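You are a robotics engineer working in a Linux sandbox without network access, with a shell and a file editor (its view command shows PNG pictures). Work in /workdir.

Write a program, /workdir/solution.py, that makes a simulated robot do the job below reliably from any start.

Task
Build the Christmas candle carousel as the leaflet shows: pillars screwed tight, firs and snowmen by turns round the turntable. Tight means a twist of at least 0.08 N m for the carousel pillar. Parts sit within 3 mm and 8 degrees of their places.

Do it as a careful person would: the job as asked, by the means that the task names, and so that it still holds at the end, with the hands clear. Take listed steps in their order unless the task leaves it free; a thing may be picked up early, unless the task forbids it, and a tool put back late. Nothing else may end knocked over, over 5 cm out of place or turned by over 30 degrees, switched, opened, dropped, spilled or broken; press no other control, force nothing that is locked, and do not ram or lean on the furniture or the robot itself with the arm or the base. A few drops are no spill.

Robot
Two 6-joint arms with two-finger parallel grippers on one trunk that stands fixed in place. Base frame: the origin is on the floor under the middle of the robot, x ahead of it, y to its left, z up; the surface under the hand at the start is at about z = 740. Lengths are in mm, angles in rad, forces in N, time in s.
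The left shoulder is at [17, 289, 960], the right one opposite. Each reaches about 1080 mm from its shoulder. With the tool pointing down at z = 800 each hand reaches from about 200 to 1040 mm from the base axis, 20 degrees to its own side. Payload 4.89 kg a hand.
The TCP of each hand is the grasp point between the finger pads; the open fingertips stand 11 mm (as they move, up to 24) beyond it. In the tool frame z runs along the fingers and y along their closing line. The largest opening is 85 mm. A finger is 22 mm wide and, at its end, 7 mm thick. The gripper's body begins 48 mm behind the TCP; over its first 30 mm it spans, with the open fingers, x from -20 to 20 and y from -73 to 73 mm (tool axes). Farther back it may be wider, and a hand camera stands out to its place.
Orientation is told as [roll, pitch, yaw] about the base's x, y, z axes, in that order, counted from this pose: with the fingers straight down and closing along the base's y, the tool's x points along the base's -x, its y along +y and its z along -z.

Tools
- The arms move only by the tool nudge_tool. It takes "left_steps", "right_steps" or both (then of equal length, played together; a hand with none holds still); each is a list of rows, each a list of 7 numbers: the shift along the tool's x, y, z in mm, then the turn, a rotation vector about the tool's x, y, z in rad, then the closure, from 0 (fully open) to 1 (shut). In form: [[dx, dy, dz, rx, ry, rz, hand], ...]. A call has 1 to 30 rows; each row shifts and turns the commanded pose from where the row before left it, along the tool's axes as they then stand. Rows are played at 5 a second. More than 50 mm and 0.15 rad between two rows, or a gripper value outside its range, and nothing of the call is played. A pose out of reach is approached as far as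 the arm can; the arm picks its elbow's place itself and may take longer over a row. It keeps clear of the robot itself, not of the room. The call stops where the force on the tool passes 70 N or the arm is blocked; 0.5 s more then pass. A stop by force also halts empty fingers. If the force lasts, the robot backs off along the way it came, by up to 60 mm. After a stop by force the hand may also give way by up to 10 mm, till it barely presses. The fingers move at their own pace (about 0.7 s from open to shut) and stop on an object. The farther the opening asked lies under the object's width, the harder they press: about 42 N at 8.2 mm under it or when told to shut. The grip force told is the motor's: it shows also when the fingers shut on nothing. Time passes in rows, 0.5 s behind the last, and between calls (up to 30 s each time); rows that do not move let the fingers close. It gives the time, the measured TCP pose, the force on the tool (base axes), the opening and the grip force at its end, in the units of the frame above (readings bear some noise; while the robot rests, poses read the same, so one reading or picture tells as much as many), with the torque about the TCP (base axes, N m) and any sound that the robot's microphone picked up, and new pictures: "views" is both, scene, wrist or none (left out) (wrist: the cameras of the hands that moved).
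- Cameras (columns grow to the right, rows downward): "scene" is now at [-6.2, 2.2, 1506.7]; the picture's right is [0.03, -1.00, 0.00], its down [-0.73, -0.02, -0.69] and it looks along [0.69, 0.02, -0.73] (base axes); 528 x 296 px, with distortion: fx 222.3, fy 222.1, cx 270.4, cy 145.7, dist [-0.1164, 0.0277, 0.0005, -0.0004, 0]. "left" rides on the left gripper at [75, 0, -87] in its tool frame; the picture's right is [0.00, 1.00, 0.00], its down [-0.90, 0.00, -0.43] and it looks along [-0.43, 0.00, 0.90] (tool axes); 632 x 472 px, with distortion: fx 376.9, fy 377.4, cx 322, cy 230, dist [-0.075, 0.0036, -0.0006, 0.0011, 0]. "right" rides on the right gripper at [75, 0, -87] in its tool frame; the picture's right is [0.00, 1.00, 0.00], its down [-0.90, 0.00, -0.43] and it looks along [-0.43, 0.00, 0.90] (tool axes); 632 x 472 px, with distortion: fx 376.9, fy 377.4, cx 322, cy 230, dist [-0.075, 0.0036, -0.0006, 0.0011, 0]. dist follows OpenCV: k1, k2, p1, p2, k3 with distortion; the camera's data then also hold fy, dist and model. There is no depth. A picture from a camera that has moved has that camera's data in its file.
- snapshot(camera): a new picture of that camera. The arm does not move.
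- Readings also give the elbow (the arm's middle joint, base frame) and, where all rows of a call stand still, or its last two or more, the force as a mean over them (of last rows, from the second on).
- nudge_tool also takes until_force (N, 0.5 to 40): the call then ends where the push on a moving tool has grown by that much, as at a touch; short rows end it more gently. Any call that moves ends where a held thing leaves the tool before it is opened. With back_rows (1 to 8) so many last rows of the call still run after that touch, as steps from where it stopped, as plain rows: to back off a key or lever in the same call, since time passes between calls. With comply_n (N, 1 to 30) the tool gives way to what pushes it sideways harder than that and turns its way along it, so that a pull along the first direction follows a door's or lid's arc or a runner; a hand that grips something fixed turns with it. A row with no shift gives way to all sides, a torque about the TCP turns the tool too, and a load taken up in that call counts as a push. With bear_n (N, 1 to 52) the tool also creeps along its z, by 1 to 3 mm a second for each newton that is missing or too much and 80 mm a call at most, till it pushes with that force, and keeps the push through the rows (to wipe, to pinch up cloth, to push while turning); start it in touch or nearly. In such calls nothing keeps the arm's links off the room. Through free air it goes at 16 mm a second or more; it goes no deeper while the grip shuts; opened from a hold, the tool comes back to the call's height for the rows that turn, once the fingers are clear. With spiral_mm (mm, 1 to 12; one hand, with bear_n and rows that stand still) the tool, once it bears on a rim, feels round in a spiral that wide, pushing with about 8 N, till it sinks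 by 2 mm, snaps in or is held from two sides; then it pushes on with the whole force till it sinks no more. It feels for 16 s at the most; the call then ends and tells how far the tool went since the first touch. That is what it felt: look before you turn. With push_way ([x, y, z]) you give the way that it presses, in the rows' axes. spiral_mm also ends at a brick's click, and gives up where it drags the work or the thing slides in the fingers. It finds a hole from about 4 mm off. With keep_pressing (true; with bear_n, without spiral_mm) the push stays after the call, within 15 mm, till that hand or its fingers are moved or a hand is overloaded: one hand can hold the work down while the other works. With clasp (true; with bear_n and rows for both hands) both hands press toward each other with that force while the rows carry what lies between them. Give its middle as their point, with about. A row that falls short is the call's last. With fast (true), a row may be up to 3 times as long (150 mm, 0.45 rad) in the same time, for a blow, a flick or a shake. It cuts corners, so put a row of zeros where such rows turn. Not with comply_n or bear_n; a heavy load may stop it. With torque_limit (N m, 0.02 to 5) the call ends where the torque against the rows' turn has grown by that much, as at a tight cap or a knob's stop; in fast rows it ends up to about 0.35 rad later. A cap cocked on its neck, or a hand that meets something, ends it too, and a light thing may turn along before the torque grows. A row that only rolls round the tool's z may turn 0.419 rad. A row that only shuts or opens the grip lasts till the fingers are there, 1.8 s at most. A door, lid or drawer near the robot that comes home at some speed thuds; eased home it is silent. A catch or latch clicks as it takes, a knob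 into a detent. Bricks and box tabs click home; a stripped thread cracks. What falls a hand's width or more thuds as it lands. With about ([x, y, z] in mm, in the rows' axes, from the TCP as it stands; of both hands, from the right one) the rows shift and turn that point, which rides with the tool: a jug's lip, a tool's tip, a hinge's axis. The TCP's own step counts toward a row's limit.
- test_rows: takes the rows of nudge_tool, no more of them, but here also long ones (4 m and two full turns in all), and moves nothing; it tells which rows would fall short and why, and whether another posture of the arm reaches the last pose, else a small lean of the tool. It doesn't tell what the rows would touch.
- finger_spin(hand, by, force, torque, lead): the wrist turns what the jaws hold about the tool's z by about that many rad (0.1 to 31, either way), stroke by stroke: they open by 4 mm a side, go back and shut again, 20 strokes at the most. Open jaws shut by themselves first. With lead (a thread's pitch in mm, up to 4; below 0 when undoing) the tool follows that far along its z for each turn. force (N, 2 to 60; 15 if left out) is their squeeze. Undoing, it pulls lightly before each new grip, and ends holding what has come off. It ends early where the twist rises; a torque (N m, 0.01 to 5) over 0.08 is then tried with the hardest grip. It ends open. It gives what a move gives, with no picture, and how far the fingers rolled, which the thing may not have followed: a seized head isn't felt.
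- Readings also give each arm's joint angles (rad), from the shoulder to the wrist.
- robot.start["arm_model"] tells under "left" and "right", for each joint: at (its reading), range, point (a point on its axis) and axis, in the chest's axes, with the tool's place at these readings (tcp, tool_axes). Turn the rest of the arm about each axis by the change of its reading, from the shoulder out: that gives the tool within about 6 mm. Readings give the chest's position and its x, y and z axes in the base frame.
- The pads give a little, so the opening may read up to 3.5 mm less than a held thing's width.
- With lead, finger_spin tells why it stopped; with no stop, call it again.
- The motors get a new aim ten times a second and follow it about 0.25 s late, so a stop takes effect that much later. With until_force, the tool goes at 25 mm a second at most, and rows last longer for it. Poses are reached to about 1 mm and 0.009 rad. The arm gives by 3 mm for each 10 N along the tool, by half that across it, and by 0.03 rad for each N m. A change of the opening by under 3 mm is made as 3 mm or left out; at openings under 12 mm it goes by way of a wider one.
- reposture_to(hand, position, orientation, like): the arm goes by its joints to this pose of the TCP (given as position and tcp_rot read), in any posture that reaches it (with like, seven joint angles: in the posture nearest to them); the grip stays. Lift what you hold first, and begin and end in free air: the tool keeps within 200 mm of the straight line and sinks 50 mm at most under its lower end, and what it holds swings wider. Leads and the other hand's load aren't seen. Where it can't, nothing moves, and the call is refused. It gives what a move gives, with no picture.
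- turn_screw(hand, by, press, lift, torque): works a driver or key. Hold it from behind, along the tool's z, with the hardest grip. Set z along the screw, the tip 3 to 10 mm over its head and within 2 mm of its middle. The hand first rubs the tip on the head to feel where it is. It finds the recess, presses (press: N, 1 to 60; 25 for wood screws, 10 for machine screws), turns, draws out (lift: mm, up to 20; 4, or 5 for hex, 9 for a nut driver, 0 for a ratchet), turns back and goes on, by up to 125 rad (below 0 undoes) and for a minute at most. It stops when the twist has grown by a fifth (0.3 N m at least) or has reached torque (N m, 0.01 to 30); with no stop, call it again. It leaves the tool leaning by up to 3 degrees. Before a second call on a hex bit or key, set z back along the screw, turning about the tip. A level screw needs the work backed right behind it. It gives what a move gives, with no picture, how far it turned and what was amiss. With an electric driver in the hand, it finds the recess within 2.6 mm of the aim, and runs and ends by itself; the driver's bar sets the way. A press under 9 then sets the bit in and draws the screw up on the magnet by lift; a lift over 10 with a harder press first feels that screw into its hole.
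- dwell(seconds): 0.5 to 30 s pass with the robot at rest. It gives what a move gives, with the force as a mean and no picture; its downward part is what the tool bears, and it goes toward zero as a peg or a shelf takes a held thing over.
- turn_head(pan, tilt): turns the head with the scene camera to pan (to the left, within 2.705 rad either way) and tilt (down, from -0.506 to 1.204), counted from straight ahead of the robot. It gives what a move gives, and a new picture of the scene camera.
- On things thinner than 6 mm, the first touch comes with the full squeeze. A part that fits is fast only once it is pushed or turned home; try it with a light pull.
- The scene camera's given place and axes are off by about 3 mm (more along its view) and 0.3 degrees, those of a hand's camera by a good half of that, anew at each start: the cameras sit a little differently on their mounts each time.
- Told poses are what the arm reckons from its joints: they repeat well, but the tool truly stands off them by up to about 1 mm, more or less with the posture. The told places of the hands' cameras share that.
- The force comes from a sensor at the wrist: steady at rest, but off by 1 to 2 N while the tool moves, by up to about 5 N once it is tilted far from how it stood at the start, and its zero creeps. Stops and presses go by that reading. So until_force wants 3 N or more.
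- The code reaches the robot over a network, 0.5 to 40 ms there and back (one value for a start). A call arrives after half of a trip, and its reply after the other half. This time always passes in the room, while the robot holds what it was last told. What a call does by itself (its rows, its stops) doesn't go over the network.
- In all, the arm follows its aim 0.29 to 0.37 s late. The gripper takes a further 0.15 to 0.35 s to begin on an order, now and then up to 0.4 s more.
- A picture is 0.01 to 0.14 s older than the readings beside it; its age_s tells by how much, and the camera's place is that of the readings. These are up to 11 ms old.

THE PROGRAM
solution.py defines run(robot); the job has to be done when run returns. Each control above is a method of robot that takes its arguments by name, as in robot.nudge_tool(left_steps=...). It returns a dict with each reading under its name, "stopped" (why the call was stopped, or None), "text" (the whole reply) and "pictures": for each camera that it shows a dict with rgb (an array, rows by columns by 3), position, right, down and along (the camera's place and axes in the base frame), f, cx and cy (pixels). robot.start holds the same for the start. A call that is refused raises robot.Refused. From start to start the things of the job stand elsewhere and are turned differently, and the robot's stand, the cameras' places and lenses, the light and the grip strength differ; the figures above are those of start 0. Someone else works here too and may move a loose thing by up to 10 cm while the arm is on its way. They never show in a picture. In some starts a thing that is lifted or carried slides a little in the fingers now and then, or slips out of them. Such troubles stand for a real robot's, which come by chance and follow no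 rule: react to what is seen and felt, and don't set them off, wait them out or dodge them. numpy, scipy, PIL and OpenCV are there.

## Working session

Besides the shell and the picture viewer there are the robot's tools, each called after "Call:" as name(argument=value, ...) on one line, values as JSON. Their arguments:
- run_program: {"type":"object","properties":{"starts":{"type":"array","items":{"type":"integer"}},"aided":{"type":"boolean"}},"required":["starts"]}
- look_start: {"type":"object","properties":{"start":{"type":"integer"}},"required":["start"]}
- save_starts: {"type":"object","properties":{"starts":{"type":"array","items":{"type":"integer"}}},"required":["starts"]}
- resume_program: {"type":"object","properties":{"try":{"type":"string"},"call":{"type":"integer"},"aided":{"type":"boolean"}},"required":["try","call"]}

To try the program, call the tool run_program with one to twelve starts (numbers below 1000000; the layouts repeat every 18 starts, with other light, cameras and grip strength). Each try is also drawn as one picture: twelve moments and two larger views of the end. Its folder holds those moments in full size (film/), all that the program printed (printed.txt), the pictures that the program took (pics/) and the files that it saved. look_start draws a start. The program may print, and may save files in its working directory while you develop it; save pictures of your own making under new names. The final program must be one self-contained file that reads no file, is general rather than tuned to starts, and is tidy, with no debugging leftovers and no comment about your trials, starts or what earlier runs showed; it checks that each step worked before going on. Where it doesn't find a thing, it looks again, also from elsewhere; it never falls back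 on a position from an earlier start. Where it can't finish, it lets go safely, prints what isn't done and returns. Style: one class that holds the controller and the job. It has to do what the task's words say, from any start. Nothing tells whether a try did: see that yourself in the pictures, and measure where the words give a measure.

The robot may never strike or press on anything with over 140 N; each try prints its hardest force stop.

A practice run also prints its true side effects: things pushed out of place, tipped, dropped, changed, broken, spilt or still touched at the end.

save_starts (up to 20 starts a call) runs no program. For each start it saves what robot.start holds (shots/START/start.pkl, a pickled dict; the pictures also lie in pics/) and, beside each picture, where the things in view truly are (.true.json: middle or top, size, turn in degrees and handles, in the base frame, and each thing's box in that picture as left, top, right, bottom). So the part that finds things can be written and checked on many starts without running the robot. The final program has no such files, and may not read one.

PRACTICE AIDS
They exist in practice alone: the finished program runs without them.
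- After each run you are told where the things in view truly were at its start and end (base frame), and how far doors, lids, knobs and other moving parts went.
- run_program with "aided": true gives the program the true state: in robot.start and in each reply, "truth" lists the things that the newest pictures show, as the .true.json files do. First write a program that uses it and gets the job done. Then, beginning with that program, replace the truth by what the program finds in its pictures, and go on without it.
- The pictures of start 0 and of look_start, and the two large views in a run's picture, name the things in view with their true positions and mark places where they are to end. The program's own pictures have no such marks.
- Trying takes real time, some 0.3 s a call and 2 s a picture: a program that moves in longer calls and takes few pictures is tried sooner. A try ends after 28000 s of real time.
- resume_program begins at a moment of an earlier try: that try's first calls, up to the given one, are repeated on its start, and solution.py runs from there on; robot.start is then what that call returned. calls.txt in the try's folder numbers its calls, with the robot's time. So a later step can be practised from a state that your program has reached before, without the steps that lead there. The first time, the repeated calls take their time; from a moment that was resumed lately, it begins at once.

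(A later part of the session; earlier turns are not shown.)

```bash
cd /workdir && sed -n 380,700p dev/b_class.py
```

```text
        self.sight(self.look(hand), part)
        pose = self.grip_pose(part, yaw, tilt, offset)
        self.follow(hand, [raised(pose, above)])
        if not self.follow(hand, [pose], 5, until_force=9):
            self.lift(hand, 30)
            raise Setback('the fingers met something at the ' + part.kind)
        self.settle(hand, pose[:3], np.zeros(3))

    def squeeze(self, hand, part):
        self.set_opening(hand, 0)
        if abs(self.readings[hand + '_width'] - PARTS[part.kind].width) > 2.5:
            self.set_opening(hand, PARTS[part.kind].width + 13)
            raise Setback('the fingers did not close on the ' + part.kind)

    def take(self, part, plan):
        hand = plan.hand
        self.close_in(hand, part, plan.take[3], plan.tilt, plan.offset)
        self.squeeze(hand, part)
        self.loose = [other for other in self.loose if other is not part]
        grip = self.in_hand(hand, part)
        grip.foot[1] = 0
        self.held = Bag(**vars(grip), hand=hand, as_taken=grip, origin=part.foot)
        self.follow(hand, [raised(self.pose(hand), 15), raised(self.pose(hand), 38)], 15)
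        self.sight_carried(self.look(hand))

    def sight_carried(self, view):
        """Corrects how the held part sits in the fingers, where it may have slid down."""
        part, (position, axes) = self.carried(self.held.as_taken), self.tool(self.held.hand)
        side, none = axes[:, 1], np.zeros(3)
        ahead, pivot = np.cross(side, UP), position + PARTS[part.kind].reach * axes[:, 2]
        freedom = [np.r_[3 * UP, none], np.r_[0.4 * ahead, none], np.r_[0.5 * side, none],
                   np.r_[none, 0.002 * side], np.r_[none, 0.005 * ahead]]
        best = None
        for slide in np.arange(0, LONGEST_SLIDE + 6, 4):
            seen = fit_outline([view], shifted(part, np.r_[-slide * UP, none], pivot), freedom, (6, 4, 2.5), pivot)
            if best is None or seen.support > best.support + 0.05:
                best = seen
        if best.support < 0.2:
            raise Setback('the %s does not sit in the fingers as it should' % part.kind)
        vars(self.held).update(vars(self.in_hand(self.held.hand, best)))

    def carrying_pose(self, foot, yaw):
        """The pose that holds the held part upright with its foot there."""
        up = self.held.axes[:, 2]
        return hand_poses(foot, self.held.foot, yaw, np.arctan2(-up[0], -up[2]))[0]

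    def let_go(self):
        """Opens the fingers, draws the hand up and gives the part as it was left."""
        part, hand = self.carried(), self.held.hand
        self.held = None
        self.set_opening(hand, PARTS[part.kind].width + 9)
        self.withdraw(hand, part)
        return part

    def withdraw(self, hand, part):
        spec = PARTS[part.kind]
        self.follow(hand, [raised(self.pose(hand), RINGS[part.kind][-1, 0, 2] - spec.grip + 42 - spec.reach)], 15)

    def set_down(self, spot, yaw):
        hand = self.held.hand
        self.travel(hand, self.carrying_pose(spot + 30 * UP, yaw))
        self.lift(hand, -36, 2, until_force=4)
        part = self.let_go()
        part.foot[2], part.axes = TABLE, turn(yaw_of(part) * UP)
        self.loose.append(part)

    def stage(self, part, goal, drop):
        """Stands the part on a free spot from which some grip leads on to the goal."""
        spots = self.room[length(self.room - (self.base.foot - [150, 0, 0])).argsort()]
        balls = self.obstacles(part)
        for _ in range(12):
            if not len(spots):
                break
            between = Bag(kind=part.kind, foot=spots[0], axes=part.axes)
            spots = spots[length(spots - spots[0]) > 50]
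            own = balls_of(between)
            if (spatial.distance.cdist(own[:, :2], balls[:, :2]) - own[:, 3:] - balls[:, 3]).min() < 22:
                continue
            plan = self.plan(between, goal, drop) and self.plan(part, between, 5)
            if plan:
                self.take(part, plan)
                self.set_down(between.foot, plan.put[3])
                return
        raise Setback('no grip leads the %s to its place' % part.kind)

    # ---- Mounting

    def seat_of(self, kind, place):
        return Bag(kind=kind, foot=placed(place.host, place.offset), axes=self.base.axes)

    def aim(self, place, yaw, height):
        """The foot's point at this height over the table and over its place, and the yaw to hold it at."""
        point = np.r_[placed(place.host, place.offset)[:2], self.base.foot[2] + height]
        if self.held.kind == 'bridge':
            yaw = self.pose(self.held.hand)[3] + wrap(yaw_of(self.base) - yaw_of(self.carried()), np.pi)
        return point, yaw

    def sight_place(self, place):
        view = self.look(self.held.hand)
        self.sight_carried(view)
        self.sight_base(view)
        if place.host.kind == 'turntable':
            self.sight_turntable(view, place.host, 0.35)

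    def sight_turntable(self, view, turntable, swing):
        seen = fit_sockets(view, turntable, 0, swing)
        if seen.support < 0.03:
            raise Setback("the turntable's sockets are not to be seen")
        turntable.foot, turntable.axes = seen.foot, seen.axes
        for part in self.mounted:
            if part.place.host is turntable:
                part.foot = placed(turntable, part.place.offset)

    def height(self):
        return self.carried().foot[2] - self.base.foot[2]

    def sink(self, hand, spec):
        """Lowers the held part till it bears on something."""
        stages = [(spec.entry - 4, 1), (172, 4)] if self.held.kind == 'bridge' else []
        for end, step in stages + [(spec.seat - 7, 1)]:
            if self.height() > end + 0.5 and not self.lift(hand, end - self.height(), step, until_force=4):
                return
        raise Setback('there is nothing under the ' + self.held.kind)

    def feel_in(self, hand):
        """Feels round for the hole on whose rim the held part bears, and pushes it in."""
        self.play(hand, [np.zeros(6)] * 2, bear_n=5, spiral_mm=4, push_way=[float(x) for x in -self.tool(hand)[1][2]])

    def insert(self, place, yaw):
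        """Lowers the held part into its place; where it catches, feels for the hole, and looks again if that fails."""
        hand, spec = self.held.hand, PARTS[self.held.kind]
        self.travel(hand, self.carrying_pose(placed(place.host, place.offset) + (spec.entry - spec.seat + 24) * UP, yaw))
        for _ in range(3):
            for _ in range(3):
                self.sight_place(place)
                point, yaw = self.aim(place, yaw, spec.entry + 6)
                correction = length((point - self.carried().foot)[:2])
                self.follow(hand, [self.carrying_pose(point, yaw)], 8)
                if correction < 4:
                    break
            self.settle(hand, point, self.held.foot)
            self.sink(hand, spec)
            for _ in range(2):
                before = self.height()
                if before < spec.seat + 2.5:
                    return
                self.feel_in(hand)
                if self.height() > before - 2:
                    break
            if self.height() < spec.seat + 2.5:
                return
            self.lift(hand, spec.entry + 10 - self.height(), 8)
        raise Setback('the %s does not go into its place' % self.held.kind)

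    def mount_part(self, kind, place):
        """Takes the loose part of this kind that is easiest to get and mounts it."""
        spec = PARTS[kind]
        goal, drop = self.seat_of(kind, place), spec.entry - spec.seat
        for _ in range(2):
            parts = sorted((part for part in self.loose if part.kind == kind), key=lambda part: length(part.foot - goal.foot))
            for part in parts:
                plan = self.plan(part, goal, drop)
                if plan:
                    if kind == 'fan':
                        self.find_base_again(plan.hand)
                    self.take(part, plan)
                    self.insert(place, plan.put[3])
                    part = self.let_go()
                    part.place, part.foot, part.axes = place, placed(place.host, place.offset), turn(yaw_of(part) * UP)
                    self.mounted.append(part)
                    self.look(plan.hand)
                    return part
            self.stage(parts[0], goal, drop)
        raise Setback('no grip leads the %s to its place' % kind)

    def twist(self, sweep, spec, angle, pace, **options):
        """Turns the hand clockwise about the upright line through its grip; gives how far it went."""
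        before, count = self.pose(sweep.hand)[3], int(np.ceil(abs(angle) / pace))
        step = np.r_[0, 0, 0, np.array([np.sin(sweep.tilt), 0, np.cos(sweep.tilt)]) * angle / count]
        if sweep.tilt:
            options['about'] = [0, 0, spec.reach]
        whole = self.play(sweep.hand, [step] * count, **options)
        return before - self.pose(sweep.hand)[3], whole

    def torque(self, hand):
        self.readings = self.robot.dwell(seconds=0.5)
        return self.readings[hand + '_ft_torque'][2]

    def screw_tight(self, pillar):
        """Screws a pillar down its stud, stroke by stroke, till it takes a firm twist."""
        spec, sweep = PARTS['pillar'], self.plan_sweep(pillar, 5.4)
        hand, pace, turned = sweep.hand, 0.14 if sweep.tilt else 0.4, pillar.place.turned
        self.close_in(hand, pillar, sweep.high, sweep.tilt)
        while turned < THREAD + 8:
            self.squeeze(hand, pillar)
            quick = min(sweep.high - sweep.low, THREAD - 0.8 - turned)
            if quick > 0.05:
                went, whole = self.twist(sweep, spec, quick, pace, torque_limit=0.2)
                turned += went
            left = self.pose(hand)[3] - sweep.low
            twist = 0
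            if left > 0.3:
                for _ in range(4):
                    if self.readings[hand + '_force'][2] < 5:
                        self.lift(hand, -2, 1)
                went, whole = self.twist(sweep, spec, min(left, max(THREAD + 0.35 - turned, 0.5)), 0.045, torque_limit=0.17)
                turned += went
                twist = self.torque(hand)
            self.set_opening(hand, spec.width + 11)
            pillar.place.turned = turned
            pillar.place.offset[2] = spec.seat - min(turned, THREAD) / (2 * np.pi)
            pillar.foot[2] = TABLE + pillar.place.offset[2]
            if twist and self.torque(hand) - twist > TIGHT and turned > THREAD - 3:
                self.withdraw(hand, pillar)
                return
            self.twist(sweep, spec, self.pose(hand)[3] - sweep.high, pace)
            self.follow(hand, [self.grip_pose(pillar, sweep.high, sweep.tilt)])
        self.withdraw(hand, pillar)
        raise Setback('the pillar does not take hold on its stud')

    def loading_side(self, turntable):
        """The heading from the turntable's middle at which figures are best put into it."""
        figures = np.mean([part.foot for part in self.loose if part.kind in ('fir', 'snowman')], axis=0)
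        options = []
        for hand, side in product(SIDE, yaw_of(self.base) + np.array([-1, 1]) * np.pi / 2):
            goal = Bag(kind='fir', foot=turntable.foot + SOCKET * heading(side) + 5 * UP, axes=np.eye(3))
            worth = self.grip_options(hand, goal, 0.4, 0, 33, (0, 12, 40, 80), 12)[1].max()
            options.append((worth + 3 * SIDE[hand] * np.sign(figures[1] - turntable.foot[1]), side))
        return max(options)[1]

    def present(self, turntable, place, side):
        """Turns the turntable by its rod till the socket lies on that side."""
        spec = PARTS['turntable']

        def owing():
            return wrap(yaw_of(turntable) + np.arctan2(place.offset[1], place.offset[0]) - side)

        for _ in range(5):
            if abs(owing()) < 0.15:
                return
            sweep = self.plan_sweep(turntable, abs(owing()) + 0.05)
            start, end = (sweep.high, sweep.low) if owing() > 0 else (sweep.low, sweep.high)
            self.close_in(sweep.hand, turntable, start, sweep.tilt)
            self.squeeze(sweep.hand, turntable)
            went, _ = self.twist(sweep, spec, np.clip(owing(), -abs(end - start), abs(end - start)), 0.13)
            self.play(sweep.hand, [np.zeros(6)] * 2)
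            self.set_opening(sweep.hand, spec.width + 11)
            self.withdraw(sweep.hand, turntable)
            turntable.axes = turn(-went * UP) @ turntable.axes
            view = self.look(sweep.hand)
            self.sight_base(view)
            self.sight_turntable(view, turntable, 0.7)
        raise Setback('the turntable does not stay as it is turned')

    # ---- The job

    def persist(self, step, *arguments):
        """Does a step; after a setback it frees the hands, looks over the table and tries again."""
        for attempt in range(5):
            try:
                if attempt:
                    self.free_hands()
                    self.survey()
                return step(*arguments)
            except Setback as setback:
                print('Setback:', setback)
                trouble = setback
        raise trouble

    def free_hands(self):
        """Stands the held part on the free spot that is nearest to where it was taken."""
        if not self.held:
            return
        hand, balls, load = self.held.hand, self.obstacles(), balls_of(self.held)
        spots = self.room[length(self.room - self.held.origin).argsort()]
        while len(spots):
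            poses = unwound(hand, [self.carrying_pose(spots[0], yaw) for yaw in np.arange(0, 2 * np.pi, np.pi / 12)])
            gaps = np.min([clearance(hand, raised(poses, height), 40, balls, load) for height in (2, 40)], axis=0)
            if gaps.max() > 6:
                worth = np.minimum(gaps, 15) - abs(poses[:, 3] - self.pose(hand)[3])
                return self.set_down(spots[0], poses[np.where(gaps > 6, worth, -99).argmax(), 3])
            spots = spots[length(spots - spots[0]) > 30]
        raise Setback('there is no room to put down the ' + self.held.kind)

    def place_on(self, host, offset, kind):
        return Bag(host=host, offset=offset + (PARTS[kind].seat - (0 if host is self.base else 21)) * UP, turned=0.0)

    def build(self):
        for hand in SIDE:
            self.park(hand)
        self.find_table()
        self.survey()
        base = self.base
        studs = sorted((STUD * heading(angle) for angle in (0.0, np.pi)), key=lambda offset: -placed(base, offset)[0])
        for stud in studs:
            pillar = self.persist(self.mount_part, 'pillar', self.place_on(base, stud, 'pillar'))
            self.persist(self.screw_tight, pillar)
            self.persist(self.find_base_again, max(SIDE, key=lambda hand: -abs(self.pose(hand)[1] - base.foot[1])))
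        turntable = self.persist(self.mount_part, 'turntable', self.place_on(base, np.zeros(3), 'turntable'))
        side = self.loading_side(turntable)
        first = np.round((side - yaw_of(turntable)) / (np.pi / 2))
        for number, kind in enumerate(('snowman', 'fir') * 2):
            place = self.place_on(turntable, SOCKET * heading((first + number) * np.pi / 2), kind)
            self.persist(self.present, turntable, place, side)
            self.persist(self.mount_part, kind, place)
        for cup in sorted(circle(CUP, 8)[1::2], key=lambda offset: -placed(base, offset)[0]):
            self.persist(self.mount_part, 'candle', self.place_on(base, cup, 'candle'))
        self.persist(self.mount_part, 'bridge', self.place_on(base, np.zeros(3), 'bridge'))
        for stud in studs:
            self.persist(self.mount_part, 'finial', self.place_on(base, stud, 'finial'))
        self.persist(self.mount_part, 'fan', self.place_on(base, np.zeros(3), 'fan'))
        for hand in SIDE:
            self.park(hand)


def run(robot):
    CarouselBuilder(robot).build()
```

```bash
cd /workdir && cat dev/c_dbg.py dev/mk.sh dev/lg.sh dev/slides.py dev/moves.py dev/pf.py dev/mo.py dev/off.py
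```

```text
import json, time, traceback, pickle, copy
class Dbg(CarouselBuilder):
    LIMIT=6
    def __init__(s,robot):
        super().__init__(robot); s.f=open('log.txt','w'); s.depth=0; s.truth=[]; s.n=0; s.all=[]; s.bad=0; s.npic=0; s.g=open('pics.jsonl','w'); s.states=open('states.pkl','wb'); s.why=''
        class P:
            def __getattr__(_,name):
                fn=getattr(robot,name)
                if name in('start','Refused'): return fn
                def call(**k):
                    o=fn(**k); s.n+=1
                    if o.get('truth') and name=='snapshot':
                        s.truth=o['truth']; s.all=(s.all+[s.truth])[-8:]
                    if name=='snapshot':
                        import sys; fr=sys._getframe(2); s.npic+=1
                        print(json.dumps(dict(n=s.n,t=s.readings['t'],why=fr.f_code.co_name,cam=k['camera'],w=s.readings.get(k['camera']+'_width'),held=s.held and s.held.kind,truth=o.get('truth'))),file=s.g,flush=True)
                        pickle.dump((s.n,{a:b for a,b in vars(s).items() if a in('opening','mount','gains','front','base','loose','mounted','held','places')},{a:b for a,b in s.readings.items() if a not in('pictures','text','truth')}),s.states); s.states.flush()
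                    extra=[l for l in o['text'].split('\n') if not l.startswith(('t:','left_','right_','chest','head','left joints','right joints')) and name!='snapshot' and l and 'changed by as much' not in l and 'torque grew' not in l]
                    if extra: s.log('!!',str(extra)[:200],*([s.held.kind,'from',s.held.origin,'at',np.array(o[s.held.hand+'_position'])] if s.held else []))
                    return o
                return call
        s.robot=P()
    def log(s,*a):
        print(f'{s.n:4d} {s.readings["t"]:6.1f}','  '*s.depth,*[np.round(x,1 if isinstance(x,np.ndarray) else 2).tolist() if isinstance(x,(np.ndarray,float,np.floating)) else x for x in a],file=s.f,flush=True)
    def true(s,p):
        T=[t for t in s.truth if p.kind in t['name']]
        if not T: return ''
        mid=placed(p,RINGS[p.kind][-1,0,2]/2*UP); t=min(T,key=lambda t:length(np.array(t['centre'])-mid))
        return f"true d{np.round(np.array(t['centre'])-mid,1).tolist()} z{t['foot_top_z'][0]} tilt{t['tilt']} yaw{t['yaw']}"
    def sight(s,v,p):
        a=p.foot.copy(); LAST.clear()
        try: super().sight(v,p)
        finally: s.log('sight',p.kind,p.foot,'moved',p.foot-a,LAST,s.true(p))
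    def sight_base(s,v):
        a=s.base.foot.copy(); y=yaw_of(s.base); LAST.clear()
        try: return super().sight_base(v)
        finally: s.log('base',s.base.foot,np.degrees(yaw_of(s.base)),'moved',s.base.foot-a,np.degrees(yaw_of(s.base)-y),LAST)
    def sight_carried(s,v,*k):
        LAST.clear()
        try: return super().sight_carried(v,*k)
        finally: s.log('held',s.held.kind,'d',s.carried().foot-s.carried(s.held.as_taken).foot,'w',s.readings[s.held.hand+'_width'],LAST,s.true(s.carried()))
    def sight_turntable(s,v,t,sw):
        a=t.foot.copy(); y=yaw_of(t); LAST.clear()
        try: super().sight_turntable(v,t,sw)
        finally: s.log('sockets',t.foot-a,np.degrees(wrap(yaw_of(t)-y)),np.degrees(yaw_of(t)),LAST,s.true(t))
    def settle(s,h,point,it):
        n=s.n; super().settle(h,point,it); p,A=s.tool(h); s.log('settle',s.n-n,point-p-A@it)
    def sink(s,h,spec):
        super().sink(h,spec); s.log('sink',s.held.kind,s.height(),'seat',spec.seat,'entry',spec.entry)
    def feel_in(s,h):
        a=s.carried().foot; super().feel_in(h); s.log('feel',s.held.kind,s.height(),s.carried().foot-a)
    def twist(s,sw,spec,angle,pace,**k):
        f=s.readings[sw.hand+'_force'][2]; r=super().twist(sw,spec,angle,pace,**k)
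        if angle>0: s.log('twist',angle,r[0],'press',f,s.readings[sw.hand+'_ft_torque'][2])
        return r
    def torque(s,h):
        r=super().torque(h); s.log('torque',r); return r
    def plan(s,*a):
        t=time.time(); r=super().plan(*a); s.log('plan',a[0].kind,a[0].foot,r and (r.hand,r.tilt,r.offset,round(float(r.worth),1),np.round([r.take[3],r.put[3]],2).tolist()),time.time()-t); return r
    def plan_sweep(s,*a):
        r=super().plan_sweep(*a); s.log('sweep',r.hand,r.tilt,r.low,r.high); return r
    def take_stock(s,v):
        r=super().take_stock(v)
        def err(p): return int(min([length(np.array(t['centre'][:2])-placed(p,RINGS[p.kind][-1,0,2]/2*UP)[:2]) for T in s.all for t in T if p.kind in t['name']],default=-1))
        s.log('stock',len(v),r,' '.join(f'{p.kind[:4]}({p.foot[0]:.0f},{p.foot[1]:.0f},{p.foot[2]:.0f})e{err(p)}' for p in s.loose if err(p)>6 or p.foot[2]>741),len(s.clutter)); return r
    def calibrate(s,h):
        LAST.clear(); r=super().calibrate(h); s.log('calib',h,s.mount[h][:3],s.mount[h][3:]*1e3,s.base.foot,LAST); return r
    def persist(s,step,*a):
        def wrapped(*a):
            s.log('STEP',step.__name__,a[0] if a and isinstance(a[0],str) else getattr(a[0],'kind','') if a else ''); s.depth+=1
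            try: return step(*a)
            except Setback as e:
                s.log('SETBACK',e); s.bad+=1
                if s.bad>=s.LIMIT: raise RuntimeError('too many setbacks')
                raise
            finally: s.depth-=1
        return super().persist(wrapped,*a)
LAST={}
def spy(name):
    fn=globals()[name]
    def g(*a,**k):
        r=fn(*a,**k); LAST[name[4:7]]=max(round(float(r.support),2),LAST.get(name[4:7],0))
        if hasattr(r,'shown'): LAST['shown']=int(r.shown)
        return r
    globals()[name]=g
for n in('fit_outline','fit_cups','fit_sockets'): spy(n)
def run(robot):
    b=Dbg(robot)
    try: b.build()
    except Exception as e:
        b.log('FAILED',traceback.format_exc()[-900:]); print('FAILED',repr(e))
    b.log('END')
cd /workdir; if [ "$1" = final ]; then cat dev/a_head.py dev/b_class.py > solution.py; else cat dev/a_head.py dev/b_class.py dev/c_dbg.py > solution.py; fi; python3 -c "import solution"
# usage: lg.sh run from to
awk -v a=$2 -v b=$3 '$1>=a && $1<=b' /workdir/runs/$1/log.txt | grep -v -E "^ *[0-9]+ +[0-9.]+ +(twist|torque)|torque grew" | sed -E "s/np.float64//g; s/ +/ /g; s/'//g; s/, /,/g" | cut -c1-${4:-170}
import sys,re,glob
for d in sys.argv[1:]:
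    out=[]; last=None
    for l in open(d+'/log.txt'):
        m=re.search(r'^ *(\d+).* held (\w+) .*true d\[(.*?)\] z(\S+) tilt(\d+)',l)
        if 'STEP' in l: last=None
        if m:
            v=[float(x) for x in m[3].split(',')]
            if max(map(abs,v))>3 or int(m[5])>1:
                if last is None or max(abs(a-b) for a,b in zip(v,last))>1.5: out.append(f'{m[1]}:{m[2]}{v}t{m[5]}')
                last=v
        if 'left the tool' in l: out.append(l.split()[0]+':DROP')
    print(d,*out)
import sys,json,numpy as np
for d in sys.argv[1:]:
    P=[json.loads(l) for l in open(d+'/pics.jsonl')]; known=[]; out=[]
    for p in P:
        for t in p['truth'] or []:
            c=np.array(t['centre'])
            if t['foot_top_z'][0]>745 or (p['held'] and p['held'] in t['name']): continue
            if not any(n==t['name'] and np.linalg.norm(c-k)<6 for n,k in known):
                if p['pic']>12: out.append(f"{p['n']}:{t['name'].split()[-1]}{c[:2].astype(int).tolist()}y{t['yaw']:.0f}t{t['tilt']}")
                known.append((t['name'],c))
    print(d,*out)
exec(open('/workdir/dev/off.py').read())
# usage: pf.py run:n run:n ...  -> file names
for a in sys.argv[1:]:
    r,n=a.split(':'); S=shots(r)
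    for k in n.split(','): print(S[int(k)]['file'])
import sys, numpy as np, cv2
# usage: mo.py out cols scale rot files...
out=sys.argv[1]; cols=int(sys.argv[2]); sc=float(sys.argv[3]); rot=int(sys.argv[4])
ims=[]
for f in sys.argv[5:]:
    im=cv2.imread(f)
    if rot: im=im[::-1,::-1].copy()
    if im.shape[:2]!=(472,632):
        c=np.zeros((472,632,3),np.uint8); k=min(632/im.shape[1],472/im.shape[0]); im=cv2.resize(im,None,fx=k,fy=k); c[:im.shape[0],:im.shape[1]]=im[:472,:632]; im=c
    im=cv2.resize(im,None,fx=sc,fy=sc,interpolation=cv2.INTER_CUBIC if sc>1 else cv2.INTER_AREA)
    cv2.putText(im,f.split('/')[-1][:-4],(5,20),0,.6,(0,255,255),2)
    ims.append(im)
while len(ims)%cols: ims.append(np.zeros_like(ims[0]))
cv2.imwrite(out,np.vstack([np.hstack(ims[i:i+cols]) for i in range(0,len(ims),cols)]))
import json,glob,cv2,numpy as np,sys,time
exec(open('/workdir/dev/a_head.py').read()+open('/workdir/dev/b_class.py').read())
np.set_printoptions(precision=2,suppress=True,linewidth=160)
def pic(f):
    f=f.replace('.png',''); d=json.load(open(f+'.json')); d['rgb']=cv2.imread(f+'.png')[...,::-1].copy(); return d
COL={'table':(90,50,20),'red':(0,0,255),'green':(0,220,0),'white':(255,255,255),'brown':(20,70,140),'wood':(120,200,230),'brass':(0,255,255)}
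def classes(v):
    im=np.zeros(v.rgb.shape,np.uint8)
    for k,c in COL.items(): im[v.masks[k]>.5]=c
    return im
def sheet(ims,cols,f,sc=1):
    ims=[cv2.resize(i,None,fx=sc,fy=sc,interpolation=cv2.INTER_AREA if sc<1 else cv2.INTER_CUBIC) for i in ims]
    H=max(i.shape[0] for i in ims); W=max(i.shape[1] for i in ims)
    ims=[np.pad(i,((0,H-i.shape[0]),(0,W-i.shape[1]),(0,0))) for i in ims]
    while len(ims)%cols: ims.append(np.zeros_like(ims[0]))
    cv2.imwrite(f,np.vstack([np.hstack(ims[i:i+cols]) for i in range(0,len(ims),cols)]))
def tool_of(v):
    Rc=np.array([[0,1,0],[-.90,0,-.43],[-.43,0,.90]]).T; u,_,vt=np.linalg.svd(Rc); A=v.told_R@(u@vt).T
    return v.told_p-A@np.array([75.7,-.6,-87.2]),A
def load(f,w=85,e=np.zeros(6)):
    v=make_view(pic(f),e,np.ones(3,np.float32)); v.camera=f.replace('.png','').split('_')[-1]
    if 'scene' not in f: hide_fingers(v,*tool_of(v),w)
    return v
def thing_of(t,z=0):
    k=[k for k in PARTS if k in t['name']][0]
    return Bag(kind=k,foot=np.r_[t['centre'][:2],t['foot_top_z'][0]+z],axes=turn(UP*np.radians(t['yaw'])))
def overlay(v,r,size=40):
    uv=project(v,placed(r,outline(v,r)[0])); c=((uv.min(0)+uv.max(0))/2).astype(int); size=max(size,int((uv.max(0)-uv.min(0)).max()/2+20)); k=280/size
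    M=np.array([[k,0,-(c[0]-size)*k],[0,k,-(c[1]-size)*k]],float)
    im=cv2.warpAffine(np.clip(255*(v.rgb/255)**.7,0,255).astype(np.uint8)[...,::-1].copy(),M,(560,560),flags=cv2.INTER_CUBIC)
    for q in uv: cv2.circle(im,tuple(np.round(M@np.r_[q,1]).astype(int).tolist()),1,(255,0,255),-1)
    return im[::-1,::-1].copy()
def stub():
    st={'t':0}
    for h,s in SIDE.items(): st.update({h+'_position':[480,500*s,1080],h+'_tcp_rot':[0,0,0],h+'_width':85})
    return CarouselBuilder(Bag(start=st))
def shots(run):
    d='/workdir/runs/'+run+'/'; fs=sorted((f for f in glob.glob(d+'pics/*.png') if '/000_' not in f),key=lambda f:int(f.split('/')[-1].split('_')[0]))
    P=[json.loads(l) for l in open(d+'pics.jsonl')]; assert len(P)==len(fs),(len(P),len(fs))
    for p,f in zip(P,fs): p['file']=f
    return {p['n']:p for p in P}
```

```bash
cd /workdir && sh dev/mk.sh
```

```text
(no output)
```

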